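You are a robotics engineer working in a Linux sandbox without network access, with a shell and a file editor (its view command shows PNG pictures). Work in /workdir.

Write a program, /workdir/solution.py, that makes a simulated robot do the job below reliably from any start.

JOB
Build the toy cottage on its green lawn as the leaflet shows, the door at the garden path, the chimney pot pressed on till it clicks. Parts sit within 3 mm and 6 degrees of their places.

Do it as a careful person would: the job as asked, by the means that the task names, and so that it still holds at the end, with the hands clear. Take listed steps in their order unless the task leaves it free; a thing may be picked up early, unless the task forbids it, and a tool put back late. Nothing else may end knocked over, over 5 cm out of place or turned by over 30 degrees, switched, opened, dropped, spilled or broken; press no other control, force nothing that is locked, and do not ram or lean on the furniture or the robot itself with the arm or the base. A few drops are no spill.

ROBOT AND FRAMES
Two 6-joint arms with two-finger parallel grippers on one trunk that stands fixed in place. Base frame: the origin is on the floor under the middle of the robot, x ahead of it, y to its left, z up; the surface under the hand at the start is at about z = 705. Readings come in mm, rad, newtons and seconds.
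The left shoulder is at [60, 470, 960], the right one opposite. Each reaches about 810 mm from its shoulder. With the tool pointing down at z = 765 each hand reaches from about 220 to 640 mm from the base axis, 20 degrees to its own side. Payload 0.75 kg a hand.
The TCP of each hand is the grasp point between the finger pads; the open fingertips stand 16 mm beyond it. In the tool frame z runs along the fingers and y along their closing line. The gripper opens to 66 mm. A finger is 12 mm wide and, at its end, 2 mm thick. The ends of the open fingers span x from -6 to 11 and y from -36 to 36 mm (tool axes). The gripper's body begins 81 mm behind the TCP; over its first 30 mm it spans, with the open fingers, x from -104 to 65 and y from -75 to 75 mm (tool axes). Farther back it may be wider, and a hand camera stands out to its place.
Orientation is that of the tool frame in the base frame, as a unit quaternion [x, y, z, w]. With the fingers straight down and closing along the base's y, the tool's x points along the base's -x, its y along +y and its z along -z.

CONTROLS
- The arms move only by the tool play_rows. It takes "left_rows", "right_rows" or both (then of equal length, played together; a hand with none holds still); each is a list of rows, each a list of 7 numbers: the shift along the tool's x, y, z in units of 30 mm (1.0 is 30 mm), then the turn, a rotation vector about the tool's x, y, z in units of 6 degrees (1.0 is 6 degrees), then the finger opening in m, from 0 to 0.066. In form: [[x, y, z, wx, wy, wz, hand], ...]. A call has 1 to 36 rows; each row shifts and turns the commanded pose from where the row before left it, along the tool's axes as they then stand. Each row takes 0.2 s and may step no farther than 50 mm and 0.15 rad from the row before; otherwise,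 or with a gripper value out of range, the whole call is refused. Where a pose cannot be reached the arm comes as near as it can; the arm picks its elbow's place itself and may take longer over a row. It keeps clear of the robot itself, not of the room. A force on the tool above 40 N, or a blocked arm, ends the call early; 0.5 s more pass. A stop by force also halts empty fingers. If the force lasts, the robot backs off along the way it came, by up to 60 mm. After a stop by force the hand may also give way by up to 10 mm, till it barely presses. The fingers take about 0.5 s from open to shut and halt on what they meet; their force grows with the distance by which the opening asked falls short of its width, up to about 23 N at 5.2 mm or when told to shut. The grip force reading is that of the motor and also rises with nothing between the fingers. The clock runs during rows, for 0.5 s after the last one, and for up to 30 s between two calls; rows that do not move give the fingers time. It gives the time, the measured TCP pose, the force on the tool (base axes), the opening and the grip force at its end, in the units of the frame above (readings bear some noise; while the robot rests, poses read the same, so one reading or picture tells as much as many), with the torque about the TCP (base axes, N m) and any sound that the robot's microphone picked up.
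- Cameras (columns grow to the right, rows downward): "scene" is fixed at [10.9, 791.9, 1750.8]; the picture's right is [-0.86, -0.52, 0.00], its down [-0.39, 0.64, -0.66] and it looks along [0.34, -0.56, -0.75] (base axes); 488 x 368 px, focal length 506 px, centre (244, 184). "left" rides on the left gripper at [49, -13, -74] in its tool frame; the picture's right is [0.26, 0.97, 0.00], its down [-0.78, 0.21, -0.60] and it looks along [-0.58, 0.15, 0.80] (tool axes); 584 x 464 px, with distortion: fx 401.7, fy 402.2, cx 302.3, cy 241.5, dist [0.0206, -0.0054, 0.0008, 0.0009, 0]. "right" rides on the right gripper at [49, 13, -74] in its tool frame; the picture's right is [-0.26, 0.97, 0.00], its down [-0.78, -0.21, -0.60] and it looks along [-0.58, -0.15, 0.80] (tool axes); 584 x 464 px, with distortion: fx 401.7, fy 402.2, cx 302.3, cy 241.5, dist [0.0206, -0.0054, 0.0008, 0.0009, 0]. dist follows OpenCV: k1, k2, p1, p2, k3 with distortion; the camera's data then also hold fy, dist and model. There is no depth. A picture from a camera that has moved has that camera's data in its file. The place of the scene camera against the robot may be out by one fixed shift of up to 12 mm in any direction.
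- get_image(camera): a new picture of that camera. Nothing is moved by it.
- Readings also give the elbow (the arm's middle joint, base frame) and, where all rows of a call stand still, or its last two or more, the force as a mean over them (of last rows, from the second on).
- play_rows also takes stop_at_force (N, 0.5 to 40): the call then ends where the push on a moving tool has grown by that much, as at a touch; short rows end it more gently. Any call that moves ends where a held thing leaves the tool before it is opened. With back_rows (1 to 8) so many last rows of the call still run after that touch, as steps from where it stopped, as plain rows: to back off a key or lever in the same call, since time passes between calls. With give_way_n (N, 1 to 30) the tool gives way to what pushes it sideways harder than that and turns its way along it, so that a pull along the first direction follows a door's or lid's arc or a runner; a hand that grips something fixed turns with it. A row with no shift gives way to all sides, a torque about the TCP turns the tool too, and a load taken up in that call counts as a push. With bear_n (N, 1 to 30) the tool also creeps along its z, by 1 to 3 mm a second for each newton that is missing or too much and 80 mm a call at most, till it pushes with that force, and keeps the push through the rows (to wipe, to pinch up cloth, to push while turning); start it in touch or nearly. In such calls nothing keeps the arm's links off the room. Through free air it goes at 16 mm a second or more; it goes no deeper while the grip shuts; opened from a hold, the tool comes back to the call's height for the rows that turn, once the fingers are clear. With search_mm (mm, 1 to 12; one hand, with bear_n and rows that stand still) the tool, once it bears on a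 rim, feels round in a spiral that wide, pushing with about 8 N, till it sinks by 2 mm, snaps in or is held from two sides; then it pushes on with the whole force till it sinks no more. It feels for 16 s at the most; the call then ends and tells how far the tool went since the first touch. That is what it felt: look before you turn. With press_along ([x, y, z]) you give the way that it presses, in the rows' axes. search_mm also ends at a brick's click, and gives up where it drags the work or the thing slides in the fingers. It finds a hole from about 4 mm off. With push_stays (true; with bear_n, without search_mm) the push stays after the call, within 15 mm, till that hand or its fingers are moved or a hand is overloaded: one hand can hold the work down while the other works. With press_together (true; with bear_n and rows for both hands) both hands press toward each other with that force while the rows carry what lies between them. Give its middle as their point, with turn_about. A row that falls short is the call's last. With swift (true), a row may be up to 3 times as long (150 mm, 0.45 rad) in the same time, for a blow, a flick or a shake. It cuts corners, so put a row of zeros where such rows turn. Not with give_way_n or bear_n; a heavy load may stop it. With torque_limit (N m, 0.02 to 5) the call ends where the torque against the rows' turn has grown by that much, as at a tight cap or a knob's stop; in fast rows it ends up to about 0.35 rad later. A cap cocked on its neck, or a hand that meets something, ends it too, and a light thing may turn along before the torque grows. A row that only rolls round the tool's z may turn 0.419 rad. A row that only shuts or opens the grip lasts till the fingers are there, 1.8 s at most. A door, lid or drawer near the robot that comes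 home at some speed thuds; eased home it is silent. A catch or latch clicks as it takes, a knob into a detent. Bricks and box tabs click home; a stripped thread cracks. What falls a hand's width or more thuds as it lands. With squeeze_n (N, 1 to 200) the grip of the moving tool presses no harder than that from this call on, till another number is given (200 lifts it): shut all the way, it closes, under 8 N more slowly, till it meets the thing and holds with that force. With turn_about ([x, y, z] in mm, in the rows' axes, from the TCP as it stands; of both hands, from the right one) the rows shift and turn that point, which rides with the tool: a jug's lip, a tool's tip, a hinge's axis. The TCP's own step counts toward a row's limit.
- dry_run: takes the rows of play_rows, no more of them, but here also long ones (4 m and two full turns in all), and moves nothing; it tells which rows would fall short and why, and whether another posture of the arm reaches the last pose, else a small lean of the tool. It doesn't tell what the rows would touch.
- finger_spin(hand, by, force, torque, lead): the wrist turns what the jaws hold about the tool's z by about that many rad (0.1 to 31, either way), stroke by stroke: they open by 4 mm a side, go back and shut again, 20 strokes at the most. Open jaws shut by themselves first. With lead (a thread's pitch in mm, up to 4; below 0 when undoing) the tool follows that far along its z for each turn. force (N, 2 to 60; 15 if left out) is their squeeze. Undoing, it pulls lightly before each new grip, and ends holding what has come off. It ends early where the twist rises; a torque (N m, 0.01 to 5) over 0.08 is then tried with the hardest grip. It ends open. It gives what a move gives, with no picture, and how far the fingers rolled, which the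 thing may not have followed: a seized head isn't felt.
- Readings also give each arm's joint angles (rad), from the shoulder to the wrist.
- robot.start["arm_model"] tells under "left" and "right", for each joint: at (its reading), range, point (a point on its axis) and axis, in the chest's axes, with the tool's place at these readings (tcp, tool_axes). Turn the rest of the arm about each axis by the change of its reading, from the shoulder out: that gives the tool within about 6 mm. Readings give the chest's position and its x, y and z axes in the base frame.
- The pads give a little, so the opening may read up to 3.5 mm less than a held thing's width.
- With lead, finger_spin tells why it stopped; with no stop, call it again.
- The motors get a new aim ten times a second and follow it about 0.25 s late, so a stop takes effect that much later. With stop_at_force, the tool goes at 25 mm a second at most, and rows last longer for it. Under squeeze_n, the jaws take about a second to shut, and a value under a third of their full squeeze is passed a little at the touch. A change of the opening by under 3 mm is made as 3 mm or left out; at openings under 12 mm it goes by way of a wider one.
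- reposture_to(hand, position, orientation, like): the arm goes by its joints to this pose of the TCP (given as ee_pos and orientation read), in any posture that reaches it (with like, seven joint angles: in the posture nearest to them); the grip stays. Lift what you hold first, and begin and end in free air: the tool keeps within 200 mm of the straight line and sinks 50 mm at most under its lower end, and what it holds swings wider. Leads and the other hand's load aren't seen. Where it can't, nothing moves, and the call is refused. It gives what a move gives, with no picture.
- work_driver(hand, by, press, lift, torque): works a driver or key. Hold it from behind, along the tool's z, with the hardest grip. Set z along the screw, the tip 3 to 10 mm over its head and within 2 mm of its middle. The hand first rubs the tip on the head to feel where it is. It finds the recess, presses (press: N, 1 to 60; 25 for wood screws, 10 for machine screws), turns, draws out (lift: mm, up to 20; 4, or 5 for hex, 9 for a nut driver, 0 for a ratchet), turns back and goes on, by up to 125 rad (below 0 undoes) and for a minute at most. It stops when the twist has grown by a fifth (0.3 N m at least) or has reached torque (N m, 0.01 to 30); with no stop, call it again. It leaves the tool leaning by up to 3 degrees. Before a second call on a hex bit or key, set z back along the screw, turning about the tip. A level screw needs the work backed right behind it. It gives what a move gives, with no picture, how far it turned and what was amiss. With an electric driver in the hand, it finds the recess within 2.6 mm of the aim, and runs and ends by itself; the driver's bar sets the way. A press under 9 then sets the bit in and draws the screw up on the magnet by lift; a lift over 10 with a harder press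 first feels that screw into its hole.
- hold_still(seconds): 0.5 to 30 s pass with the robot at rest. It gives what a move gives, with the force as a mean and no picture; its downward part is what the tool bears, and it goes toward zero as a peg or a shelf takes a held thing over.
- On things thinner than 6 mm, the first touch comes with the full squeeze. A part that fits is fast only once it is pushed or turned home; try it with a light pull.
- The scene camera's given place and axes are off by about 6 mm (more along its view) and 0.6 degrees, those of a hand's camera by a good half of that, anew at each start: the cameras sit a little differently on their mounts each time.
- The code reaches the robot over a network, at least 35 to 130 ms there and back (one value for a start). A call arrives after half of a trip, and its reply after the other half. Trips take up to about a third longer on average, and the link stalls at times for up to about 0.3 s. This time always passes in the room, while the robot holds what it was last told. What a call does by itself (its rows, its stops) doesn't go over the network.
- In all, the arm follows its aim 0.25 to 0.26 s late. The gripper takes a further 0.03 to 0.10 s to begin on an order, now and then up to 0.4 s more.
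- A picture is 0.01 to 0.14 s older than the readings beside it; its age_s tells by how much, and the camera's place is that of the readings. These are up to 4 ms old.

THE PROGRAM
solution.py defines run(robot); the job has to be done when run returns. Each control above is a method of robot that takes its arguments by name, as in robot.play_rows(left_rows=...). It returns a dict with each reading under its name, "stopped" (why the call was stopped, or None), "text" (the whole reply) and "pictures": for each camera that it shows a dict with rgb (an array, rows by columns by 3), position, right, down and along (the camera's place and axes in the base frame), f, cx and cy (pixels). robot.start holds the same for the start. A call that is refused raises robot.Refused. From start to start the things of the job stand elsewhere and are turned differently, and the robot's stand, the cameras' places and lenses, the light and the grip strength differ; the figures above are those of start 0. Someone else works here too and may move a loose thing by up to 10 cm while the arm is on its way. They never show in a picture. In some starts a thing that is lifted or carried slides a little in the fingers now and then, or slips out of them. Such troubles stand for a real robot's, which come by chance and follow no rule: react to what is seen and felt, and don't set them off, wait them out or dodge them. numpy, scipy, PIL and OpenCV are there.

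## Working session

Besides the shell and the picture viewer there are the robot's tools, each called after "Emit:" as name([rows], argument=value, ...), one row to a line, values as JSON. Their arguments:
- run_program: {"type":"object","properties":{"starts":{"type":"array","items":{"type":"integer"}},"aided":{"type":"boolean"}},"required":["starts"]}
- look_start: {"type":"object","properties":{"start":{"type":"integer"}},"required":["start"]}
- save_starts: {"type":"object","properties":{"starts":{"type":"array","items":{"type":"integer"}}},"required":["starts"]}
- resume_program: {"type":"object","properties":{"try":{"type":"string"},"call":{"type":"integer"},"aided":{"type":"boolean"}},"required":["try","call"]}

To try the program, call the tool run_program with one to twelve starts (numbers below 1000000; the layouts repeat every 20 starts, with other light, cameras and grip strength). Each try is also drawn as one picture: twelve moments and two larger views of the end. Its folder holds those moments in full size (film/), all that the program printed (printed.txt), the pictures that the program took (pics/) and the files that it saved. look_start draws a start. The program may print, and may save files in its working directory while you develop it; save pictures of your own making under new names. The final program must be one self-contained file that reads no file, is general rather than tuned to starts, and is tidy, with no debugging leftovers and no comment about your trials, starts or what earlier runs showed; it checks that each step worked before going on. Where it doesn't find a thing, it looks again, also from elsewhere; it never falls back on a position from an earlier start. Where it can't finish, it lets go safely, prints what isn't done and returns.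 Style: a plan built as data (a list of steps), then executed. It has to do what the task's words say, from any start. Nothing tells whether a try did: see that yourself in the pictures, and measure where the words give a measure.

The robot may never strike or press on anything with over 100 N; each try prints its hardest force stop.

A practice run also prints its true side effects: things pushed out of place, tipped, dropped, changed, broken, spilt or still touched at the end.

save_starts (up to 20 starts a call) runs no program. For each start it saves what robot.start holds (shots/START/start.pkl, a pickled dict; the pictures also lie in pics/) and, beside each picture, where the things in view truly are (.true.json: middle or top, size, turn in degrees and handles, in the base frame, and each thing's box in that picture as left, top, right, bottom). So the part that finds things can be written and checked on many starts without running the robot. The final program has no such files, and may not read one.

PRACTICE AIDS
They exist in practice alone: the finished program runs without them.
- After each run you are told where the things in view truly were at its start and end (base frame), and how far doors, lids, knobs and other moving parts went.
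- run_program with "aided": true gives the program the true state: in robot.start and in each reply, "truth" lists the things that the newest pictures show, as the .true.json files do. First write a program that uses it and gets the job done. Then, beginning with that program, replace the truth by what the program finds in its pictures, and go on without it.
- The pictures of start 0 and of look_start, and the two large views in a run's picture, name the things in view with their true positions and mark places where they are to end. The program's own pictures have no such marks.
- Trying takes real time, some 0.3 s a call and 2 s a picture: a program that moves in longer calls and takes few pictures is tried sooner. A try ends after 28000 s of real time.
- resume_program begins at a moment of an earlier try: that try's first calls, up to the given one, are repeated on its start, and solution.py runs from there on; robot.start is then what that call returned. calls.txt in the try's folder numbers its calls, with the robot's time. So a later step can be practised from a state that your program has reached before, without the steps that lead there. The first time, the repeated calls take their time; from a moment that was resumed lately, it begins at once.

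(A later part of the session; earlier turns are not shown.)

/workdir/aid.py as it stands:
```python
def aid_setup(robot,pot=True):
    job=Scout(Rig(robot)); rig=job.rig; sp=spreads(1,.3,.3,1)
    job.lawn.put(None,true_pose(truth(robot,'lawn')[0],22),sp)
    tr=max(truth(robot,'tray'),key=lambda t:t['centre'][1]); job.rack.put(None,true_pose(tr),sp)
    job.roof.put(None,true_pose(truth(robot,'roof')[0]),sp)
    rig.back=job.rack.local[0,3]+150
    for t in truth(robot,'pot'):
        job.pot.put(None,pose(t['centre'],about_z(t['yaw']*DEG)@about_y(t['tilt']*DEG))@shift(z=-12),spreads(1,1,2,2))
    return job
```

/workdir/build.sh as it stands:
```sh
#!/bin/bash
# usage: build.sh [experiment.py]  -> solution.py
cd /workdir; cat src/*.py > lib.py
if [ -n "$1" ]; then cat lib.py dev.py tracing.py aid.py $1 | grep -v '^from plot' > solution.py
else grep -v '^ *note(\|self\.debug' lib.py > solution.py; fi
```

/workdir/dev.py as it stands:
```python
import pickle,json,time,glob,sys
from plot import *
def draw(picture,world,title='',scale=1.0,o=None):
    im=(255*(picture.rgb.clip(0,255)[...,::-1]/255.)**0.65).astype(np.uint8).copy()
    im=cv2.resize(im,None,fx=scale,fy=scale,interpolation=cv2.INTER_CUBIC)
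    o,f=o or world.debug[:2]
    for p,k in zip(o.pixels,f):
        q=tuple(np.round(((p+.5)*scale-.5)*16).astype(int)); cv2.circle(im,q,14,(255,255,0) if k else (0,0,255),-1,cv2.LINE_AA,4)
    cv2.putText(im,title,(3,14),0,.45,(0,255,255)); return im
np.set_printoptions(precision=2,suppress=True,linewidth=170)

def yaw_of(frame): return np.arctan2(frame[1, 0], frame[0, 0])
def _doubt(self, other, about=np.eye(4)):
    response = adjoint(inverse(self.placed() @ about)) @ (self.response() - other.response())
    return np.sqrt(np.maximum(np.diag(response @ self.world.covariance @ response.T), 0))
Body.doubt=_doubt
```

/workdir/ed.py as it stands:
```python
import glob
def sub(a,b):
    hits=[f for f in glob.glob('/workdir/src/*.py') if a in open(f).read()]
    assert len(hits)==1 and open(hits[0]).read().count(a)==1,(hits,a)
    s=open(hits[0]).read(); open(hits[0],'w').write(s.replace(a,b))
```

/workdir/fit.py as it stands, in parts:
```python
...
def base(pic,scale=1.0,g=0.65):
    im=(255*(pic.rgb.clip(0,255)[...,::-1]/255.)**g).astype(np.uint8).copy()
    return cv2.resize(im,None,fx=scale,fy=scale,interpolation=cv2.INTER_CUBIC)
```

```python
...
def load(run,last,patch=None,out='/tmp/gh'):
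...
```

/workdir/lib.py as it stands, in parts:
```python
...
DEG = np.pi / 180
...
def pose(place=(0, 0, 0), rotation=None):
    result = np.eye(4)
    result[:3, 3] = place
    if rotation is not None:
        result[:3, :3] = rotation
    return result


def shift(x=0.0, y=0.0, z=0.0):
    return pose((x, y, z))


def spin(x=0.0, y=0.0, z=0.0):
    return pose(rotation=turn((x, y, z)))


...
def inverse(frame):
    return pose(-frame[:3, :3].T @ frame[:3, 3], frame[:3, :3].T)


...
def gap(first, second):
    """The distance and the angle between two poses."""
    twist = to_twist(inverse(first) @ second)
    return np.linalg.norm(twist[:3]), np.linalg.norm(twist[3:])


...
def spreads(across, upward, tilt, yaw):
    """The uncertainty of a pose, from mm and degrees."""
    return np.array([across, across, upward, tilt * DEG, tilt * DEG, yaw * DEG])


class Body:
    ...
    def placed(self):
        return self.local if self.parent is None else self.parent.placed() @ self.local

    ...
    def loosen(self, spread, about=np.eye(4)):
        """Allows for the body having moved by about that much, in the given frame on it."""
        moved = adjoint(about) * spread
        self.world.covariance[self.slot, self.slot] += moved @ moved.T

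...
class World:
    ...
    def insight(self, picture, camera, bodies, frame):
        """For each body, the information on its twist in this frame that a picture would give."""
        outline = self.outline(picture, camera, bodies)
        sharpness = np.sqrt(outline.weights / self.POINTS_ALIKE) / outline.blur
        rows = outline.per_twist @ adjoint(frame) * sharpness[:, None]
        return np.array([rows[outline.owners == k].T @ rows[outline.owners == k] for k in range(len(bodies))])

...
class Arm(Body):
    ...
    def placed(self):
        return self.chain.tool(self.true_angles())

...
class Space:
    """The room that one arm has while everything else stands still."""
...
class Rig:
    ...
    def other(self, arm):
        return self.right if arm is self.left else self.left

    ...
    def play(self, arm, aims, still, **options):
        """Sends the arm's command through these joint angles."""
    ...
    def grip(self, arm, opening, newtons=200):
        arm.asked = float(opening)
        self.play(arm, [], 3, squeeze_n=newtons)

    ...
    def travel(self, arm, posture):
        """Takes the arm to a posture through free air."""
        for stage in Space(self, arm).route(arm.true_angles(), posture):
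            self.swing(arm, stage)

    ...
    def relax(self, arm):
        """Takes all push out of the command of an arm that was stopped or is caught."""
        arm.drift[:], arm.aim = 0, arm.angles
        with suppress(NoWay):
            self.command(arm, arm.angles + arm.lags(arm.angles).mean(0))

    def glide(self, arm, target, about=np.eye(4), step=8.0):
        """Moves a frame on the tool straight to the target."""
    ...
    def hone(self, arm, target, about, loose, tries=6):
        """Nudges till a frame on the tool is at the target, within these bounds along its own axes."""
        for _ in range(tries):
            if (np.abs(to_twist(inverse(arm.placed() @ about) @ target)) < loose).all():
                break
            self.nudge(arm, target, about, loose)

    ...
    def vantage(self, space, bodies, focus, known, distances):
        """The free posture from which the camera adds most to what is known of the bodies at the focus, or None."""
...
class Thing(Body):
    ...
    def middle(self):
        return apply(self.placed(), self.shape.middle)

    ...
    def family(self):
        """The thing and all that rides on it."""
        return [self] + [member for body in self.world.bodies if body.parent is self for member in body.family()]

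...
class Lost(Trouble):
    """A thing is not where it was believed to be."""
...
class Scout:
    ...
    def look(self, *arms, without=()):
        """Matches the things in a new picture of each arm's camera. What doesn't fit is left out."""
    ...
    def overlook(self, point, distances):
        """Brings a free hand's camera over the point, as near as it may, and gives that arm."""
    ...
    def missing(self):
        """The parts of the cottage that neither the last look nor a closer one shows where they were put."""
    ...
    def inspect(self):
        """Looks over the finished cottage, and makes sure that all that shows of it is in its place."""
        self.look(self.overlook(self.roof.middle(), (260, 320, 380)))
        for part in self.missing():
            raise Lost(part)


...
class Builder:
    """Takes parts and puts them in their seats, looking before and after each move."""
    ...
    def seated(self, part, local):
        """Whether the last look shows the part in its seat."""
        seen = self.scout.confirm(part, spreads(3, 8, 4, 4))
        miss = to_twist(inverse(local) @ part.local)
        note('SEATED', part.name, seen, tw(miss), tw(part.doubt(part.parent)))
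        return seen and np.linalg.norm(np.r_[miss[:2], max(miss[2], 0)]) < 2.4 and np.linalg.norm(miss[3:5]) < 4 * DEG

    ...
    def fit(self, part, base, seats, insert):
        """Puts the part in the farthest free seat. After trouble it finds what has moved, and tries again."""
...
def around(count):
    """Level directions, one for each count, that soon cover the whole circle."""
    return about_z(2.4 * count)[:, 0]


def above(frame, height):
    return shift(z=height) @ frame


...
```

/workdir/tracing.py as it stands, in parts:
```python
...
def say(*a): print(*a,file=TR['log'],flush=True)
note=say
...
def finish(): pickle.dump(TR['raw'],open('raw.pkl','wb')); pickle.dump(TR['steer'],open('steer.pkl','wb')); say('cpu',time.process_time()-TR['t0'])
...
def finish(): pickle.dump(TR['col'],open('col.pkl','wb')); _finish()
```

```bash
cd /workdir && cat > t90.py <<'E'
import pickle,glob,sys,numpy as np
for d in sorted(sum([glob.glob('runs/%s_*'%a) for a in sys.argv[1:]],[])):
    try: R=pickle.load(open(d+'/raw.pkl','rb'))
    except Exception: continue
    k=[i for i,r in enumerate(R) if r[0]!='shoot' and 'snap' in str(r[2].get('heard'))]
    if not k: print(d,'no snap'); continue
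    k=k[0]; s='left' if 'left_rows' in R[k][1] else 'right'
    z0=R[k][2][s+'_ee_pos'][2]; out=[]
    for r in R[k+1:k+10]:
        if r[0]=='shoot' or s+'_rows' not in r[1]: break
        out.append('%.1f%s'%(r[2][s+'_ee_pos'][2]-z0,'o' if r[1][s+'_rows'][-1][6]>0.02 else ''))
    print(d[5:],s[0],'F%.0f'%R[k][2][s+'_ft_force'][2],'jump %.0f'%(30*np.linalg.norm(np.array(R[k+1][1][s+'_rows']).sum(0)[:3])),' '.join(out))
E
python3 t90.py 060 059 046 045 044; sed -n '/def insight/,/^$/p;/def hang_on/,/^$/p;/def loosen/,/^$/p;/def tie/,/^$/p;/def put/,/^$/p' src/*.py; sed -n '/def post_watch/,/def settle/p' src/h_job.py; cat src/g_z_planner.py
```

```text
044_start404 r F16 jump 19 0.0 0.1 0.9 0.9 0.4 0.3 0.3 0.1 0.0
044_start417 r F14 jump 23 -0.5 -0.7 -0.6 -0.5 -0.1 -0.2 -0.3 -0.8 -0.6
044_start5214 r F24 jump 31 0.0 0.1 0.6 0.6 0.1 0.1 0.1 0.0 -0.1
045_start307 r F13 jump 21 0.3 0.8 0.5 -2.9o 40.5o
045_start400 r F18 jump 29 0.4 0.9o 46.3o
runs/045_start404 no snap
045_start409 r F10 jump 53 2.0 31.3
045_start417 r F14 jump 24 0.0 -0.3 -0.2 -0.1o 43.9o
045_start5106 r F15 jump 26 0.1 0.5 0.4 0.3 0.1 0.1 -0.8o 44.0o
045_start5193 r F16 jump 26 0.0 -0.3 -0.3 -0.1o 43.6o
045_start5214 r F23 jump 32 -0.7 -0.4 -0.4 -0.4 -0.3 -0.4 -3.3o 40.2o
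runs/046_start401 no snap
runs/046_start404 no snap
runs/046_start409 no snap
runs/046_start415 no snap
runs/059_start6013 no snap
runs/059_start6014 no snap
runs/059_start6015 no snap
runs/059_start6016 no snap
runs/059_start6017 no snap
runs/059_start6018 no snap
060_start7000 r F14 jump 20 0.2 0.5 0.5 0.5 0.4 0.3 0.7o 44.5o
060_start7001 r F20 jump 39 0.2 0.5 0.5 0.1 0.1 -1.9o 40.6o
060_start7002 r F16 jump 26 0.2 -2.1o 42.3o
060_start7003 r F12 jump 23 -0.2 -0.1 -0.1 -0.1 -0.1 -0.1 -0.4o 43.9o
060_start7004 r F20 jump 30 0.1 0.1 0.2 0.3 0.4o 43.0o
060_start7005 r F20 jump 28 0.2 0.2 0.0 0.1 0.1 0.1 0.1o 42.0o
060_start7006 r F14 jump 28 0.1 -2.2o 43.1o
060_start7007 r F21 jump 82 3.8 0.3 1.8 1.0 1.0 1.3 2.0o 45.4o
060_start7008 r F16 jump 33 -1.2 -0.9 -1.0 -0.9 -0.8 -0.8 -2.7o 39.6o
060_start7009 r F18 jump 34 0.1 0.5 0.6 0.5 0.6o 44.6o
    def loosen(self, spread, about=np.eye(4)):
        """Allows for the body having moved by about that much, in the given frame on it."""
        moved = adjoint(about) * spread
        self.world.covariance[self.slot, self.slot] += moved @ moved.T

    def put(self, parent, local, spread, about=np.eye(4)):
        """Replaces what is known of the body."""
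        self.parent, self.local = parent, local
        self.world.covariance[self.slot] = 0
        self.world.covariance[:, self.slot] = 0
        self.loosen(spread, about)

    def hang_on(self, parent):
        """Lets the body ride on another one from now on, where it is."""
        placed = self.placed()
        change = np.eye(len(self.world.covariance))
        change[self.slot] = adjoint(inverse(placed)) @ (self.response() - (parent.response() if parent else 0))
        self.world.covariance = change @ self.world.covariance @ change.T
        self.parent, self.local = parent, inverse(parent.placed()) @ placed if parent else placed

    def tie(self, other, about, target, spread):
        """Takes in that a frame on the body lies at the target, a pose that rides on the other body."""
        back = inverse(self.placed() @ about)
        response = self.response() - (other.response() if other else 0)
        self.world.measure(adjoint(back) @ response, to_twist(back @ target), spread)

    def insight(self, picture, camera, bodies, frame):
        """For each body, the information on its twist in this frame that a picture would give."""
        outline = self.outline(picture, camera, bodies)
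        sharpness = np.sqrt(outline.weights / self.POINTS_ALIKE) / outline.blur
        rows = outline.per_twist @ adjoint(frame) * sharpness[:, None]
        return np.array([rows[outline.owners == k].T @ rows[outline.owners == k] for k in range(len(bodies))])

    def put_aside(self, arm):
        """Sets the held part down and lets it go."""
        placed = self.carry_off(arm)
        try:
            self.rig.glide(arm, above(placed, 22), arm.held.local)
            self.scout.look(arm)
            self.rig.hone(arm, above(placed, 14), arm.held.local, spreads(0.5, 2.0, 0.7, 0.7))
            self.lower(arm, above(placed, -1))
        except Trouble:
            self.rig.relax(arm)
        arm.held.hang_on(None)
        self.let_go(arm, above)

    def post_watch(self, put, base, seat):
        """Sets the free hand where it sees best how the other one brings the part to the seat."""
        rig, arm, watcher, part = self.rig, put.arm, self.rig.other(put.arm), put.arm.held
        space, focus = Space(rig, watcher, openings=[66]), above(seat, part.entry)
        for posture in put.postures:
            space.mind(posture)
        ready = arm.chain.nearest(above(focus, 5) @ inverse(part.local), put.postures[1])
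        with arm.imagined(ready):
            known = self.world.insight(arm.picture, arm.camera, [part, base], focus)
        for distances in ((185, 250), (320, 400)):
            with arm.imagined(ready):
                posture = rig.vantage(space, [part, base], focus, known, distances)
            note('vantage', posture)
            if posture is not None:
                with suppress(NoWay):
                    rig.travel(watcher, posture)
                    rig.grip(watcher, 66)
                    return

    def align(self, arm, target, about, loose):
        """Brings a frame on the held part to where the target function says, as both cameras see it."""
        part = arm.held
        self.rig.glide(arm, above(target(), 8), part.local @ about)
        for attempt in range(5):
            self.watch(arm)
            miss = np.abs(to_twist(inverse(part.placed() @ about) @ target()))
            note('align', attempt, tw(miss))
            if np.linalg.norm(miss[:3]) > 4:
                self.rig.glide(arm, above(target(), 1.5), part.local @ about)
            self.rig.hone(arm, target(), part.local @ about, loose, 4)
            if attempt and (miss < 3 * loose).all():
                return
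        raise Trouble(f"the {part.name} can't be lined up")

    def settle(self, arm, target, about, loose, within, tries=12):


# ---------------------------------------------------------------- choosing how to carry a part

Hold = namedtuple("Hold", "cost arm tool postures")
Relay = namedtuple("Relay", "cost giver meeting taker")
LIFT = 50.0


def cheapest(options):
    return min(filter(None, options), key=lambda option: option.cost, default=None)


class Planner:
    """Chooses the hands and the grasps that get a part to its seat. A hold's tool is a pose on the part."""

    def __init__(self, rig, part, seat):
        self.rig, self.part, self.seat = rig, part, seat
        self.rooms = {}

    def holds(self, arm, placed, tool, height, care=1.0):
        """The ways to come straight down from that height with this grasp, whatever may be in the way."""
        result = []
        for twin in self.part.twins:
            for bottom, bottom_cost in arm.postures(placed @ twin @ tool, care):
                result += [Hold((bottom_cost + top_cost) / 2, arm, twin @ tool, np.linspace(top, bottom, 3))
                           for top, top_cost in arm.postures(shift(z=height) @ placed @ twin @ tool, care)
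                           if np.abs(top - bottom).max() < 1.0]
        return result

    def pickups(self, arm, grasp):
        height = LIFT + max(0.0, self.part.shape.high[2] - 15 - grasp.tool[2, 3])
        return [hold._replace(cost=0.6 * hold.cost + 0.3 * grasp.cost)
                for hold in self.holds(arm, self.part.placed(), grasp.tool, height)]

    def deliveries(self, arm, grasp):
        return [hold._replace(cost=hold.cost + 0.7 * grasp.cost)
                for hold in self.holds(arm, self.seat, grasp.tool, self.part.hover)]

    def roomy(self, hold, least=0.5):
        """The hold, at a higher cost if the hand has little room; None if it has less than the least."""
        key = hold.postures.tobytes()
        if key not in self.rooms:
            openings = self.part.width - 1, self.part.width + 12
            space = Space(self.rig, hold.arm, [self.rig.other(hold.arm), self.part], openings)
            self.rooms[key] = space.clearance(hold.postures[2])
            if self.rooms[key] > least:
                self.rooms[key] = min(self.rooms[key], *map(space.clearance, hold.postures[:2]))
        room = self.rooms[key]
        return hold._replace(cost=hold.cost + max(0.0, 1 - room / 4)) if room > least else None

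    def delivery(self, arm):
        """The best way to the seat with the part as the arm holds it, which may use up some of the planned room."""
        holds = [hold._replace(cost=hold.cost + 0.05 * np.abs(hold.postures[0] - arm.angles).sum())
                 for hold in self.holds(arm, self.seat, inverse(self.part.local), self.part.hover, 0.5)]
        return cheapest(self.roomy(hold, -1.0) for hold in holds)

    def pickup(self):
        """The best hold by which to take the part, to be seated by the same hand or else by the other one."""
        pairs, takes = [], []
        for arm, grasp in itertools.product(self.rig.arms, self.part.grasps):
            pickups = self.pickups(arm, grasp)
            takes += pickups
            pairs += [(take.cost + put.cost + 0.05 * np.abs(put.postures[0] - take.postures[0]).sum(), take, put)
                      for put in (self.deliveries(arm, grasp) if pickups else ()) for take in pickups]
        best = Hold(np.inf, None, None, None)
        for cost, take, put in sorted(pairs, key=lambda pair: pair[0]):
            if cost < best.cost and self.roomy(take) and self.roomy(put):
                cost += self.roomy(take).cost - take.cost + self.roomy(put).cost - put.cost
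                best = cheapest([best, take._replace(cost=cost)])
        relay = self.relay(takes, 7.0, best.cost)
        if relay:
            return relay.giver._replace(cost=relay.cost)
        if best.arm is None:
            raise Trouble(f"no hand reaches both the {self.part.name} and its place")
        return best

    def relay(self, takes, margin, limit):
        """The best way to hand the part over from one of these holds, if it costs less than the limit."""
        takes = [take._replace(cost=take.cost + self.part.handover) for take in takes
                 if take.cost + self.part.handover < limit]
        puts = {arm: [put for grasp in self.part.grasps for put in self.deliveries(arm, grasp)]
                for arm in {self.rig.other(take.arm) for take in takes}}
        pairs = [(take.cost + put.cost, take, put, twin @ put.tool) for take in takes
                 for put in puts[self.rig.other(take.arm)] if take.cost + put.cost < limit
                 for twin in self.part.twins if take.tool[:3, 2] @ twin[:3, :3] @ put.tool[:3, 2] < 0.45]
        relays = []
        for cost, take, put, tool in sorted(pairs, key=lambda pair: pair[0]):
            if len(relays) < 6 and self.side_by_side(take, tool, margin) and self.roomy(put) \
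                    and (take.arm.held or self.roomy(take)):
                relay = self.meeting(take, tool)
                relays.append(relay and relay._replace(cost=cost + relay.cost))
        return cheapest(relay for relay in relays if relay and relay.cost < limit)

    def side_by_side(self, take, tool, margin):
        """Whether the other hand has room on the part at this tool pose."""
        pieces, between = take.arm.pieces(self.part.width + 12), inverse(take.tool) @ tool
        return np.linalg.norm(between[:3, 3]) > 12 and all(
            one.distance(other, inverse(local) @ between @ other_local, 30) > margin + spare + other_spare
            for (one, local, spare), (other, other_local, other_spare) in itertools.product(pieces[::-1], repeat=2))

    def meeting(self, take, tool):
        """The best place for two hands to hold the part at once, between the shoulders."""
        giver, taker = take.arm, self.rig.other(take.arm)
        along = unit(take.tool[:3, 2] + tool[:3, 2])
        across = unit(tool[:3, 2] - take.tool[:3, 2]) * np.sign(giver.chain.shoulder[1])
        middle = pose((take.tool[:3, 3] + tool[:3, 3]) / 2, np.column_stack([np.cross(across, along), across, along]))
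        relays = []
        for x, y, roll, pitch in itertools.product((320, 380), (-50, 0, 50), (-20, 0, 20), (0, 20, 40)):
            placed = shift(x, y, 960) @ spin(x=roll * DEG) @ DOWNWARD @ spin(y=-pitch * DEG) @ inverse(middle)
            relays += [Relay((giver_cost + taker_cost) / 2, take, giving, Hold(0.0, taker, tool, [taking]))
                       for giving, giver_cost in giver.postures(placed @ take.tool)
                       for taking, taker_cost in taker.postures(placed @ tool @ shift(z=-LIFT))]
        return cheapest(relays)
```

```bash
cd /workdir && grep -h SPAN runs/060_*/trace.txt | awk '{print $2,$3}' | sort -k2 -n | tail -8; grep -B22 -A3 "TROUBLE" runs/060_start7006/trace.txt | grep -v "  match" | cut -c1-160; grep -B12 -A3 "TROUBLE" runs/060_start7000/trace.txt | grep -v "  match"| cut -c1-160; grep -n "def spreads" -A4 src/*.py; cat ex22.py
```

```text
55 1.5
55 1.5
55 1.6
77.0 1.6
55 1.7
55 1.7
77.0 2.4
55 2.9
vantage None
vantage [-0.58  0.5   1.66 -0.56  0.83  1.06]
align 0 [1.16 0.53 7.58 0.03 0.2  0.12]
align 1 [1.15 0.14 0.7  0.1  0.09 0.03]
ease [-2.71  0.34  2.85 -0.05  0.64 -0.05] [-6.6  7.4  5.5]
entered [ 3.07 -0.21 10.43 -0.19 -2.68 -0.01]
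lower [-5.1   0.05  9.77  0.13  0.97 -0.27] [ 15.7 -15.4  -0.6]
lower [-2.58 -0.14  2.76 -0.02  0.52 -0.22] [ 4.2 -4.2  7.1]
PREFER 0.67/151 0.87/201 48.0
PLANTED [ 2.8  -0.45 15.54 -0.22 -4.61 -0.42]
TROUBLE the post stands on the rim of its socket
put left 0.0 [ -2.34  -0.26  79.64   0.33 155.16   0.14]
vantage None
vantage [-0.58  0.49  1.66 -0.56  0.83  1.06]
--
align 0 [0.33 0.21 7.26 0.19 0.14 0.01]
align 1 [1.7  0.37 1.06 0.21 0.06 0.3 ]
ease [-0.07 -0.21 -0.49  0.03 -0.2  -0.13] [-3.2  2.8  3.5]
ease [-2.08  0.02 -0.35  0.11 -0.07 -0.14] [ 14.1 -18.1  -2.9]
ease [ 0.2  -0.67 -1.33  0.08  0.7  -0.09] [-13.1  18.1  -2.8]
ease [ 0.16 -0.24 -1.38 -0.06  0.4  -0.02] [-10.4  13.4  -0.9]
entered [ 0.61  0.13 72.55  0.08  0.41  0.09]
SPAN 77.0 0.9
lower [ 2.12 -1.34 -2.66 -0.23 -0.53  0.01] [-9.2 12.   1.3]
entered [ 2.59 -1.67 45.14 -0.2  -0.41  0.02]
SPAN 55 2.9
TROUBLE the yellow panel has missed a groove
put left 0.0 [  -5.03   -0.04   74.61 -179.54   -0.22  -11.72]
vantage [-0.51  0.41  1.94 -1.17  0.98  1.15]
--
entered [ 1.66 -0.03 73.53  0.36  0.54 -0.53]
SPAN 77.0 2.4
lower [-0.43 -0.61  0.06 -0.11  0.17 -0.18] [-8.4 11.5  2.5]
entered [-0.83 -0.18 48.1   0.    0.28 -0.22]
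SPAN 55 1.0
lower [-0.89  0.83  0.16  0.15  0.26  0.1 ] [ 2.3 -3.2  5. ]
lower [ 0.07 -0.25  0.45 -0.06  0.02  0.06] [ 0.  -1.3  4.1]
lower [-0.26 -0.4   1.11 -0.08  0.15 -0.04] [ 1.6 -3.8  7.4]
SEATED yellow panel True [-0.17 -0.64  0.31 -0.28  0.03  0.12] [0.44 0.27 0.23 0.23 0.32 0.2 ]
===== set the roof on
pickup right 1.1 [  0.     0.23  76.84 114.04 114.04 -24.24]
gripped 27.6 [-0.59  0.67 -0.9  -0.22  0.08  0.13]
  call 473 play_rows stopped stopped in row 9 (right hand): the held thing left the tool; the commanded pose is now the measured one ['stopped in row 9 (right h
TROUBLE the right arm was stopped: stopped in row 9 (right hand): the held thing left the tool; the commanded pose is now the measured one
   spot roof 0.74 [ 373. -229.  753.] [-0. -0.  1.] 27 1.00/143
align 0 [0.12 0.11 7.59 0.15 0.58 0.04]
align 1 [0.11 0.28 0.73 0.2  0.17 0.02]
ease [-0.17  0.01  2.37  0.08  0.04  0.12] [-10.9  12.1   5.7]
entered [ 0.98  0.33 15.42  0.58 -0.33  0.24]
TROUBLE the post has not gone in
put left 0.2 [  -7.49    0.18   85.84 -175.66    0.31  -37.53]
vantage [-0.37  0.78  1.41 -0.82  1.54  0.53]
src/c_world.py:9:def spreads(across, upward, tilt, yaw):
src/c_world.py-10-    """The uncertainty of a pose, from mm and degrees."""
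src/c_world.py-11-    return np.array([across, across, upward, tilt * DEG, tilt * DEG, yaw * DEG])
src/c_world.py-12-
src/c_world.py-13-
_slide=Builder.slide_in
DONE={}
def slide_in(self,arm,seat):
    part=arm.held; n=DONE[part]=DONE.get(part,0)+1; k=list(DONE).index(part)
    if n>2: return _slide(self,arm,seat)
    skip=(0,1)[n-1]+(k in (1,3) and n==2); calls=[]
    def ease(arm,stages,about,loose):
        way=np.sign(about[0,3]); off=shift(2.6*way,(2.0,-2.0)[(k+n)%2])
        Builder.ease(self,arm,stages[:2]+[s@off for s in stages[2:4]]+[stages[4]@shift(0,off[1,3])],about,loose)
    def check(*a):
        calls.append(1)
        if len(calls)>skip: return Builder.check_grooves(self,*a)
        b=self.world.snapshot()
        try: Builder.check_grooves(self,*a); say('   unforced')
        except Trouble as t: say('   SKIPPED',t); self.world.restore(b)
    say('FORCED, checks skipped:',skip); self.ease,self.check_grooves=ease,check
    try: return _slide(self,arm,seat)
    finally: del self.ease,self.check_grooves
Builder.slide_in=slide_in
_make=make_plan
def make_plan(scout,builder): return _make(scout,builder)[:11]
_run=run
def run(robot):
  try: _run(robot)
  except Exception:
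    import traceback; say(traceback.format_exc()); print('CRASH')
  finally: finish()
```

```bash
cd /workdir && cp -r src old/src_i && python3 - <<'E'
from ed import sub
sub('''    def inspect(self):
        """Looks over the finished cottage, and makes sure that all that shows of it is in its place."""
        self.look(self.overlook(self.roof.middle(), (260, 320, 380)))
        for part in self.missing():
            raise Lost(part)
''','''    def survey(self, part):
        """Looks with both cameras from where they see best how a part of the cottage sits on the lawn."""
        rig, bodies, known = self.rig, [part, self.lawn], 0
        for arm in rig.arms:
            posture = rig.vantage(Space(rig, arm, openings=[66]), bodies, part.placed(), known, (250, 320))
            note('survey', posture)
            if posture is not None:
                with suppress(NoWay):
                    rig.travel(arm, posture)
                    rig.grip(arm, 66)
            known = known + self.world.insight(arm.picture, arm.camera, bodies, part.placed())
        self.lawn.loosen(spreads(1, 0.1, 0.05, 0.5))
        part.loosen(spreads(1, 2, 1, 1))
        self.look(*rig.arms)
''')
sub('''        self.rig.grip(arm, part.width + 10)
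''','''        self.rig.grip(arm, max(arm.asked, part.width + 10))
''')
sub('''        """Sets the pot on the chimney's peg, feeling round for it, and pushes it on as far as the fingers hold it."""
''','''        """Sets the pot on the chimney's peg, feeling round for it, and pushes it on as far as the fingers hold it.

        The fingers then open wide, since one that stays under the pot's rim would lift the roof.
        """
''')
sub('''        self.press(arm, 3)
        self.centre(arm)

    def centre(self, arm):
        """Leads the roof, which the pressing shifts within its play, by the pot back over the middle of the lawn."""
        pot, lawn = arm.held, self.scout.lawn.placed()
        on_lawn = inverse(lawn) @ pot.placed()
        arm.drift[:] = 0
        self.rig.hone(arm, lawn @ shift(*-on_lawn[:2, 3]) @ on_lawn, pot.local, spreads(0.5, 1.0, 1.2, 8), 5)

    def press(self, arm, give):
        """Pushes down ever harder, at last with a slight sway, till the pot clicks or the tool has sunk this far."""
''','''        try:
            self.centre(arm, self.press(arm, 3) @ pot.local)
        except Trouble:
            rig.relax(arm)
        rig.grip(arm, pot.width + 24)

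    def centre(self, arm, pressed):
        """Leads the roof, which the pressing shifts within its play, by the pot back over the middle of the lawn."""
        lawn = self.scout.lawn.placed()
        on_lawn = inverse(lawn) @ pressed
        arm.drift[:] = 0
        self.rig.hone(arm, lawn @ shift(*-on_lawn[:2, 3], -0.4) @ on_lawn, arm.held.local, spreads(0.5, 1, 1.2, 8), 5)

    def press(self, arm, give):
        """Pushes down ever harder, at last with a slight sway, till the pot clicks or the tool has sunk this far.

        It then eases off, and gives the tool's pose at the end of the push.
        """
''')
sub('''            if "snap" in rig.heard or arm.placed()[2, 3] < height - give:''','''            if self.clicked() or arm.placed()[2, 3] < height - give:''')
sub('''        rig.play(arm, [eased], 1)
''','''        pressed = arm.placed()
        rig.play(arm, list(np.linspace(arm.aim, eased, 6)[1:]), 1)
        return pressed

    def clicked(self):
        return "snap" in self.rig.heard
''')
sub('''            if "snap" in rig.heard:
                return
''','''            if self.clicked():
                return
''')
sub('''        if "snap" not in rig.heard:
''','''        if not self.clicked():
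''')
sub('''        if not self.seated(part, local):
            part.loosen(spreads(1, 2, 1.5, 1.5))
''','''        if not (part is scout.pot and self.clicked() or self.seated(part, local)):
            part.loosen(spreads(1, 2, 1.5, 1.5))
''')
sub('''    def withdraw(self, arm):
''','''    def inspect(self):
        """Looks over the finished cottage. A roof that has shifted under the work on the pot is set on anew."""
        roof = self.scout.roof
        self.scout.survey(roof)
        if not self.seated(roof, roof.home):
            print("The roof has shifted.")
            self.fit(roof, *self.orders[roof])
        for part in self.scout.missing():
            raise Lost(part)

    def withdraw(self, arm):
''')
sub('''        free = [seat for seat in seats if all(gap(seat, other.local)[0] > 10 for other in base.family()[1:])]
''','''        taken = [other.local for other in base.family()[1:] if other not in part.family()]
        free = [seat for seat in seats if all(gap(seat, local)[0] > 10 for local in taken)]
''')
sub("scout.inspect, ()","builder.inspect, ()")
E
cat > ex23.py <<'E'
_centre=Builder.centre
def centre(self,arm,pressed):
    _centre(self,arm,pressed)
    k=int(abs(self.scout.lawn.placed()[0,3]))%3; rig=self.rig; pot=arm.held; p=pot.placed(); mid=pose(p[:3,3])
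    say('FORCED roof shift',k)
    if k<2:
        rig.glide(arm,above(p,13),pot.local,4.0)
        q=shift(*3.5*around(k+1))@mid@spin(z=(4,-4)[k]*DEG)@inverse(mid)@p
        rig.hone(arm,above(q,13),pot.local,spreads(.5,1,1,1)); rig.glide(arm,above(q,7.5),pot.local,3.0)
    else:
        rig.hone(arm,shift(*5*around(int(p[1,3])))@p,pot.local,spreads(.5,1,1,8))
Builder.centre=centre
_run=run
def run(robot):
  try: _run(robot)
  except Exception:
    import traceback; say(traceback.format_exc()); print('CRASH')
  finally: finish()
E
./build.sh ex23.py; python3 -m py_compile solution.py && echo ok; awk 'length>120' lib.py | grep -v "note(" 
```

```text
ok
```

Emit:
run_program(starts=[7007,7010,7011,7012,7013,7014])

```text
start 7007: the program ran to its end; ended at 532 s after 503 calls; force stops 0; side effects: none; picture: runs/063_start7007/film.png
truly, at the start (base frame, mm): cottage lawn middle [441.0, 143.0, 716.0], turned 77.0 degrees; grooved corner post middle [341.0, 379.0, 760.0], turned -100.0 degrees; grooved corner post middle [392.0, 370.0, 760.0], turned -100.0 degrees; grooved corner post middle [443.0, 360.0, 760.0], turned -100.0 degrees; grooved corner post middle [494.0, 351.0, 760.0], turned -100.0 degrees; cottage blue window panel middle [469.0, 498.0, 748.0], turned -100.0 degrees; cottage short side panel middle [363.0, 517.0, 748.0], turned -100.0 degrees; cottage short side panel middle [522.0, 488.0, 748.0], turned -100.0 degrees; cottage yellow door panel middle [416.0, 507.0, 748.0], turned -100.0 degrees; cottage roof middle [418.0, -139.0, 752.0], turned -63.0 degrees; chimney pot middle [444.0, -340.0, 715.0], turned -23.0 degrees; wooden play tray middle [435.0, 458.0, 716.0], turned -100.0 degrees; wooden play tray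 middle [435.0, -150.0, 712.0], turned -90.0 degrees; blue stacking ring middle [635.0, -70.0, 714.0], turned -90.0 degrees; left birch drawer middle [431.0, 144.0, 591.0], slid to 0.0 (shut 0.0, open 304.0); top grey drawer middle [424.0, 586.0, 567.0], slid to 0.0 (shut 0.0, open 296.0)
truly, at the end (base frame, mm): cottage lawn middle [441.0, 143.0, 716.0], turned 77.0 degrees; grooved corner post middle [468.0, 81.0, 761.0], turned -102.0 degrees; grooved corner post middle [390.0, 99.0, 761.0], turned -103.0 degrees; grooved corner post middle [492.0, 188.0, 761.0], turned -103.0 degrees; grooved corner post middle [414.0, 206.0, 761.0], turned -103.0 degrees; cottage blue window panel middle [402.0, 153.0, 764.0], turned -103.0 degrees; cottage short side panel middle [453.0, 197.0, 764.0], turned 167.0 degrees; cottage yellow door panel middle [480.0, 134.0, 764.0], turned -103.0 degrees; cottage roof middle [441.0, 143.0, 843.0], turned -103.0 degrees; chimney pot middle [441.0, 143.0, 888.0], turned -92.0 degrees; wooden play tray middle [433.0, 459.0, 716.0], turned -101.0 degrees; glockenspiel mallet middle [562.0, -470.0, 713.0], turned -90.0 degrees; wooden play tray middle [435.0, -150.0, 712.0], turned -90.0 degrees; toy glockenspiel middle [650.0, -470.0, 718.0], turned -90.0 degrees; green hexagon block middle [658.0, -299.0, 724.0], turned -39.0 degrees; middle birch drawer middle [431.0, -278.0, 591.0], slid to 0.0 (shut 0.0, open 304.0)
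truly, parts that move: left birch drawer slides from 0 (shut) to 304 (open) mm: 0 at the start, 0 to 0 on the way, 0 at the end; top grey drawer slides from 0 (shut) to 296 (open) mm: 0 at the start, 0 to 0 on the way, 0 at the end; middle birch drawer slides from 0 (shut) to 304 (open) mm: 0 at the start, 0 to 0 on the way, 0 at the end
The cottage is built.

start 7010: the program ran to its end; ended at 547 s after 505 calls; force stops 0; side effects: none; picture: runs/063_start7010/film.png
truly, at the start (base frame, mm): cottage lawn middle [439.0, 127.0, 716.0], turned -158.0 degrees; grooved corner post middle [362.0, 322.0, 760.0], turned -89.0 degrees; grooved corner post middle [414.0, 323.0, 760.0], turned -89.0 degrees; grooved corner post middle [466.0, 324.0, 760.0], turned -89.0 degrees; grooved corner post middle [518.0, 325.0, 760.0], turned -89.0 degrees; cottage blue window panel middle [465.0, 464.0, 748.0], turned -89.0 degrees; cottage short side panel middle [357.0, 462.0, 748.0], turned -89.0 degrees; cottage short side panel middle [519.0, 465.0, 748.0], turned -89.0 degrees; cottage yellow door panel middle [411.0, 463.0, 748.0], turned -89.0 degrees; cottage roof middle [452.0, -139.0, 752.0], turned 54.0 degrees; chimney pot middle [442.0, -289.0, 720.0], turned -90.0 degrees; wooden play tray middle [438.0, 419.0, 716.0], turned -89.0 degrees; wooden play tray middle [455.0, -166.0, 712.0], turned -90.0 degrees; left birch drawer middle [431.0, 144.0, 591.0], slid to 0.0 (shut 0.0, open 304.0); blue stacking ring middle [635.0, -70.0, 714.0], turned -90.0 degrees; leaflet middle [741.0, 293.0, 838.0], turned -106.0 degrees
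truly, at the end (base frame, mm): cottage lawn middle [439.0, 127.0, 716.0], turned -158.0 degrees; grooved corner post middle [505.0, 111.0, 761.0], turned -68.0 degrees; grooved corner post middle [373.0, 143.0, 761.0], turned -158.0 degrees; grooved corner post middle [475.0, 185.0, 761.0], turned -68.0 degrees; cottage short side panel middle [490.0, 148.0, 764.0], turned -68.0 degrees; cottage yellow door panel middle [424.0, 164.0, 764.0], turned -158.0 degrees; cottage roof middle [439.0, 128.0, 843.0], turned 22.0 degrees; chimney pot middle [439.0, 128.0, 888.0], turned -109.0 degrees; wooden play tray middle [439.0, 419.0, 716.0], turned -89.0 degrees; glockenspiel mallet middle [562.0, -470.0, 713.0], turned -90.0 degrees; wooden play tray middle [455.0, -166.0, 712.0], turned -90.0 degrees; toy glockenspiel middle [650.0, -470.0, 718.0], turned -90.0 degrees; green hexagon block middle [658.0, -299.0, 724.0], turned -39.0 degrees
truly, parts that move: left birch drawer slides from 0 (shut) to 304 (open) mm: 0 at the start, 0 to 0 on the way, 0 at the end; top grey drawer slides from 0 (shut) to 296 (open) mm: 0 at the start, 0 to 0 on the way, 0 at the end
The cottage is built.

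start 7011: the program ran to its end; ended at 631 s after 578 calls; force stops 0; side effects: none; picture: runs/063_start7011/film.png
truly, at the start (base frame, mm): cottage lawn middle [314.0, -53.0, 716.0], turned -100.0 degrees; grooved corner post middle [260.0, 173.0, 760.0], turned -91.0 degrees; grooved corner post middle [312.0, 171.0, 760.0], turned -91.0 degrees; grooved corner post middle [364.0, 170.0, 760.0], turned -91.0 degrees; grooved corner post middle [416.0, 169.0, 760.0], turned -91.0 degrees; cottage blue window panel middle [368.0, 310.0, 748.0], turned -91.0 degrees; cottage short side panel middle [260.0, 313.0, 748.0], turned -91.0 degrees; cottage short side panel middle [422.0, 309.0, 748.0], turned -91.0 degrees; cottage yellow door panel middle [314.0, 311.0, 748.0], turned -91.0 degrees; cottage roof middle [280.0, -311.0, 752.0], turned -96.0 degrees; chimney pot middle [332.0, -442.0, 720.0], turned 17.0 degrees; blue stacking ring middle [535.0, -220.0, 714.0], turned -90.0 degrees; green stacking ring middle [615.0, -165.0, 714.0], turned -90.0 degrees; wooden play tray middle [340.0, 266.0, 716.0], turned -91.0 degrees; red cube block middle [580.0, -290.0, 721.0], turned -90.0 degrees; wooden play tray middle [322.0, -345.0, 712.0], turned -88.0 degrees
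truly, at the end (base frame, mm): cottage lawn middle [314.0, -53.0, 716.0], turned -100.0 degrees; grooved corner post middle [284.0, 8.0, 761.0], turned -100.0 degrees; grooved corner post middle [363.0, -5.0, 761.0], turned -100.0 degrees; cottage short side panel middle [324.0, 2.0, 764.0], turned 170.0 degrees; cottage roof middle [314.0, -52.0, 843.0], turned -100.0 degrees; chimney pot middle [314.0, -52.0, 888.0], turned -16.0 degrees; wooden play tray middle [322.0, -345.0, 712.0], turned -88.0 degrees; wooden play tray middle [340.0, 266.0, 716.0], turned -91.0 degrees; green hexagon block middle [558.0, -449.0, 724.0], turned -39.0 degrees; blue cylinder block middle [558.0, -343.0, 724.0], turned -73.0 degrees; yellow triangle block middle [585.0, -393.0, 724.0], turned -56.0 degrees; red cube block middle [580.0, -290.0, 721.0], turned -90.0 degrees; blue stacking ring middle [535.0, -220.0, 714.0], turned -90.0 degrees; glockenspiel mallet middle [462.0, -620.0, 713.0], turned -90.0 degrees; toy glockenspiel middle [550.0, -620.0, 718.0], turned -90.0 degrees; shape sorter lid middle [713.0, -365.0, 794.0], turned to -0.0 degrees (shut 0.0, open 115.0)
truly, parts that move: shape sorter lid turns from 0 (shut) to 115 (open) degrees: -0 at the start, -0 to -0 on the way, -0 at the end
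The roof has shifted.
The cottage is built.

start 7012: the program ran to its end; ended at 633 s after 583 calls; force stops 0; side effects: none; picture: runs/063_start7012/film.png
truly, at the start (base frame, mm): cottage lawn middle [473.0, 45.0, 716.0], turned 77.0 degrees; grooved corner post middle [407.0, 285.0, 760.0], turned -90.0 degrees; grooved corner post middle [459.0, 285.0, 760.0], turned -90.0 degrees; grooved corner post middle [511.0, 285.0, 760.0], turned -90.0 degrees; grooved corner post middle [563.0, 285.0, 760.0], turned -90.0 degrees; cottage blue window panel middle [512.0, 425.0, 748.0], turned -90.0 degrees; cottage short side panel middle [404.0, 425.0, 748.0], turned -90.0 degrees; cottage short side panel middle [566.0, 425.0, 748.0], turned -90.0 degrees; cottage yellow door panel middle [458.0, 425.0, 748.0], turned -90.0 degrees; cottage roof middle [519.0, -216.0, 752.0], turned -100.0 degrees; chimney pot middle [388.0, -162.0, 720.0], turned -145.0 degrees; wooden play tray middle [485.0, 380.0, 716.0], turned -90.0 degrees; wooden play tray middle [485.0, -245.0, 712.0], turned -92.0 degrees; left birch drawer middle [481.0, 94.0, 591.0], slid to 0.0 (shut 0.0, open 304.0); blue stacking ring middle [685.0, -120.0, 714.0], turned -90.0 degrees
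truly, at the end (base frame, mm): cottage lawn middle [473.0, 45.0, 716.0], turned 77.0 degrees; cottage roof middle [471.0, 45.0, 843.0], turned -103.0 degrees; chimney pot middle [471.0, 45.0, 888.0], turned -75.0 degrees; wooden play tray middle [485.0, 380.0, 716.0], turned -90.0 degrees; wooden play tray middle [485.0, -245.0, 712.0], turned -92.0 degrees; glockenspiel mallet middle [612.0, -520.0, 713.0], turned -90.0 degrees; middle birch drawer middle [481.0, -328.0, 591.0], slid to 0.0 (shut 0.0, open 304.0)
truly, parts that move: left birch drawer slides from 0 (shut) to 304 (open) mm: 0 at the start, 0 to 0 on the way, 0 at the end; middle birch drawer slides from 0 (shut) to 304 (open) mm: 0 at the start, 0 to 0 on the way, 0 at the end; top grey drawer slides from 0 (shut) to 296 (open) mm: 0 at the start, 0 to 0 on the way, 0 at the end; shape sorter lid turns from 0 (shut) to 115 (open) degrees: -0 at the start, -0 to -0 on the way, -0 at the end
The roof has shifted.
The cottage is built.

start 7013: the program ran to its end; ended at 522 s after 499 calls; force stops 0; side effects: none; picture: runs/063_start7013/film.png
truly, at the start (base frame, mm): cottage lawn middle [444.0, -18.0, 716.0], turned 2.0 degrees; grooved corner post middle [360.0, 148.0, 760.0], turned -91.0 degrees; grooved corner post middle [412.0, 147.0, 760.0], turned -91.0 degrees; grooved corner post middle [464.0, 146.0, 760.0], turned -91.0 degrees; grooved corner post middle [516.0, 145.0, 760.0], turned -91.0 degrees; cottage blue window panel middle [468.0, 286.0, 748.0], turned -91.0 degrees; cottage short side panel middle [360.0, 288.0, 748.0], turned -91.0 degrees; cottage short side panel middle [522.0, 285.0, 748.0], turned -91.0 degrees; cottage yellow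 door panel middle [414.0, 287.0, 748.0], turned -91.0 degrees; cottage roof middle [384.0, -239.0, 752.0], turned 104.0 degrees; chimney pot middle [378.0, -483.0, 714.0], turned 116.0 degrees; wooden play tray middle [440.0, 242.0, 716.0], turned -91.0 degrees; leaflet middle [722.0, 146.0, 838.0], turned -98.0 degrees; wooden play tray middle [424.0, -279.0, 712.0], turned -91.0 degrees; blue stacking ring middle [635.0, -220.0, 714.0], turned -90.0 degrees
truly, at the end (base frame, mm): cottage lawn middle [444.0, -18.0, 716.0], turned 2.0 degrees; grooved corner post middle [501.0, -57.0, 761.0], turned -88.0 degrees; grooved corner post middle [390.0, -60.0, 760.0], turned 2.0 degrees; grooved corner post middle [388.0, 20.0, 760.0], turned -88.0 degrees; grooved corner post middle [498.0, 23.0, 761.0], turned -88.0 degrees; cottage blue window panel middle [442.0, 22.0, 764.0], turned -178.0 degrees; cottage short side panel middle [389.0, -20.0, 764.0], turned -88.0 degrees; cottage yellow door panel middle [445.0, -59.0, 764.0], turned 2.0 degrees; cottage roof middle [445.0, -18.0, 843.0], turned -178.0 degrees; chimney pot middle [445.0, -18.0, 888.0], turned -137.0 degrees; wooden play tray middle [424.0, -279.0, 712.0], turned -91.0 degrees; wooden play tray middle [440.0, 242.0, 716.0], turned -91.0 degrees; middle birch drawer middle [431.0, -428.0, 591.0], slid to 0.0 (shut 0.0, open 304.0); green hexagon block middle [658.0, -449.0, 724.0], turned -39.0 degrees; blue cylinder block middle [658.0, -343.0, 724.0], turned -73.0 degrees; glockenspiel mallet middle [562.0, -620.0, 713.0], turned -90.0 degrees
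truly, parts that move: middle birch drawer slides from 0 (shut) to 304 (open) mm: 0 at the start, 0 to 0 on the way, 0 at the end
The cottage is built.

start 7014: the program ran to its end; ended at 582 s after 502 calls; force stops 0; side effects: none; picture: runs/063_start7014/film.png
truly, at the start (base frame, mm): cottage lawn middle [353.0, -23.0, 716.0], turned -79.0 degrees; grooved corner post middle [299.0, 211.0, 760.0], turned -96.0 degrees; grooved corner post middle [351.0, 206.0, 760.0], turned -96.0 degrees; grooved corner post middle [403.0, 201.0, 760.0], turned -96.0 degrees; grooved corner post middle [454.0, 196.0, 760.0], turned -96.0 degrees; cottage blue window panel middle [417.0, 340.0, 748.0], turned -96.0 degrees; cottage short side panel middle [309.0, 350.0, 748.0], turned -96.0 degrees; cottage short side panel middle [471.0, 335.0, 748.0], turned -96.0 degrees; cottage yellow door panel middle [363.0, 345.0, 748.0], turned -96.0 degrees; cottage roof middle [425.0, -302.0, 752.0], turned -2.0 degrees; chimney pot middle [315.0, -350.0, 720.0], turned 99.0 degrees; wooden play tray middle [386.0, 298.0, 716.0], turned -96.0 degrees; wooden play tray middle [401.0, -301.0, 712.0], turned -89.0 degrees; left birch drawer middle [381.0, -6.0, 591.0], slid to 0.0 (shut 0.0, open 304.0); leaflet middle [655.0, 121.0, 838.0], turned -92.0 degrees; blue stacking ring middle [585.0, -220.0, 714.0], turned -90.0 degrees
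truly, at the end (base frame, mm): cottage lawn middle [353.0, -23.0, 716.0], turned -79.0 degrees; grooved corner post middle [403.0, -69.0, 761.0], turned 12.0 degrees; grooved corner post middle [303.0, 24.0, 761.0], turned -79.0 degrees; grooved corner post middle [381.0, 39.0, 761.0], turned -80.0 degrees; cottage blue window panel middle [392.0, -15.0, 765.0], turned -78.0 degrees; cottage short side panel middle [342.0, 32.0, 764.0], turned -170.0 degrees; cottage roof middle [348.0, -21.0, 846.0], turned 100.0 degrees; chimney pot middle [346.0, -19.0, 891.0], turned 163.0 degrees; wooden play tray middle [401.0, -301.0, 712.0], turned -89.0 degrees; wooden play tray middle [386.0, 298.0, 716.0], turned -96.0 degrees; green hexagon block middle [608.0, -449.0, 724.0], turned -39.0 degrees; blue cylinder block middle [608.0, -343.0, 724.0], turned -73.0 degrees; yellow triangle block middle [635.0, -393.0, 724.0], turned -56.0 degrees; middle birch drawer middle [381.0, -428.0, 591.0], slid to 0.0 (shut 0.0, open 304.0); red cube block middle [630.0, -290.0, 721.0], turned -90.0 degrees; blue stacking ring middle [585.0, -220.0, 714.0], turned -90.0 degrees
truly, parts that move: left birch drawer slides from 0 (shut) to 304 (open) mm: 0 at the start, 0 to 0 on the way, 0 at the end; top grey drawer slides from 0 (shut) to 296 (open) mm: 0 at the start, 0 to 0 on the way, 0 at the end; middle birch drawer slides from 0 (shut) to 304 (open) mm: 0 at the start, 0 to 0 on the way, 0 at the end
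The roof has shifted.
roof: no hand reaches both the roof and its place
roof: no hand reaches both the roof and its place
roof: no hand reaches both the roof and its place
roof: no hand reaches both the roof and its place
roof: no hand reaches both the roof and its place
roof: no hand reaches both the roof and its place
roof: no hand reaches both the roof and its place
Gave up: no hand reaches both the roof and its place.
Not done: check the cottage
```

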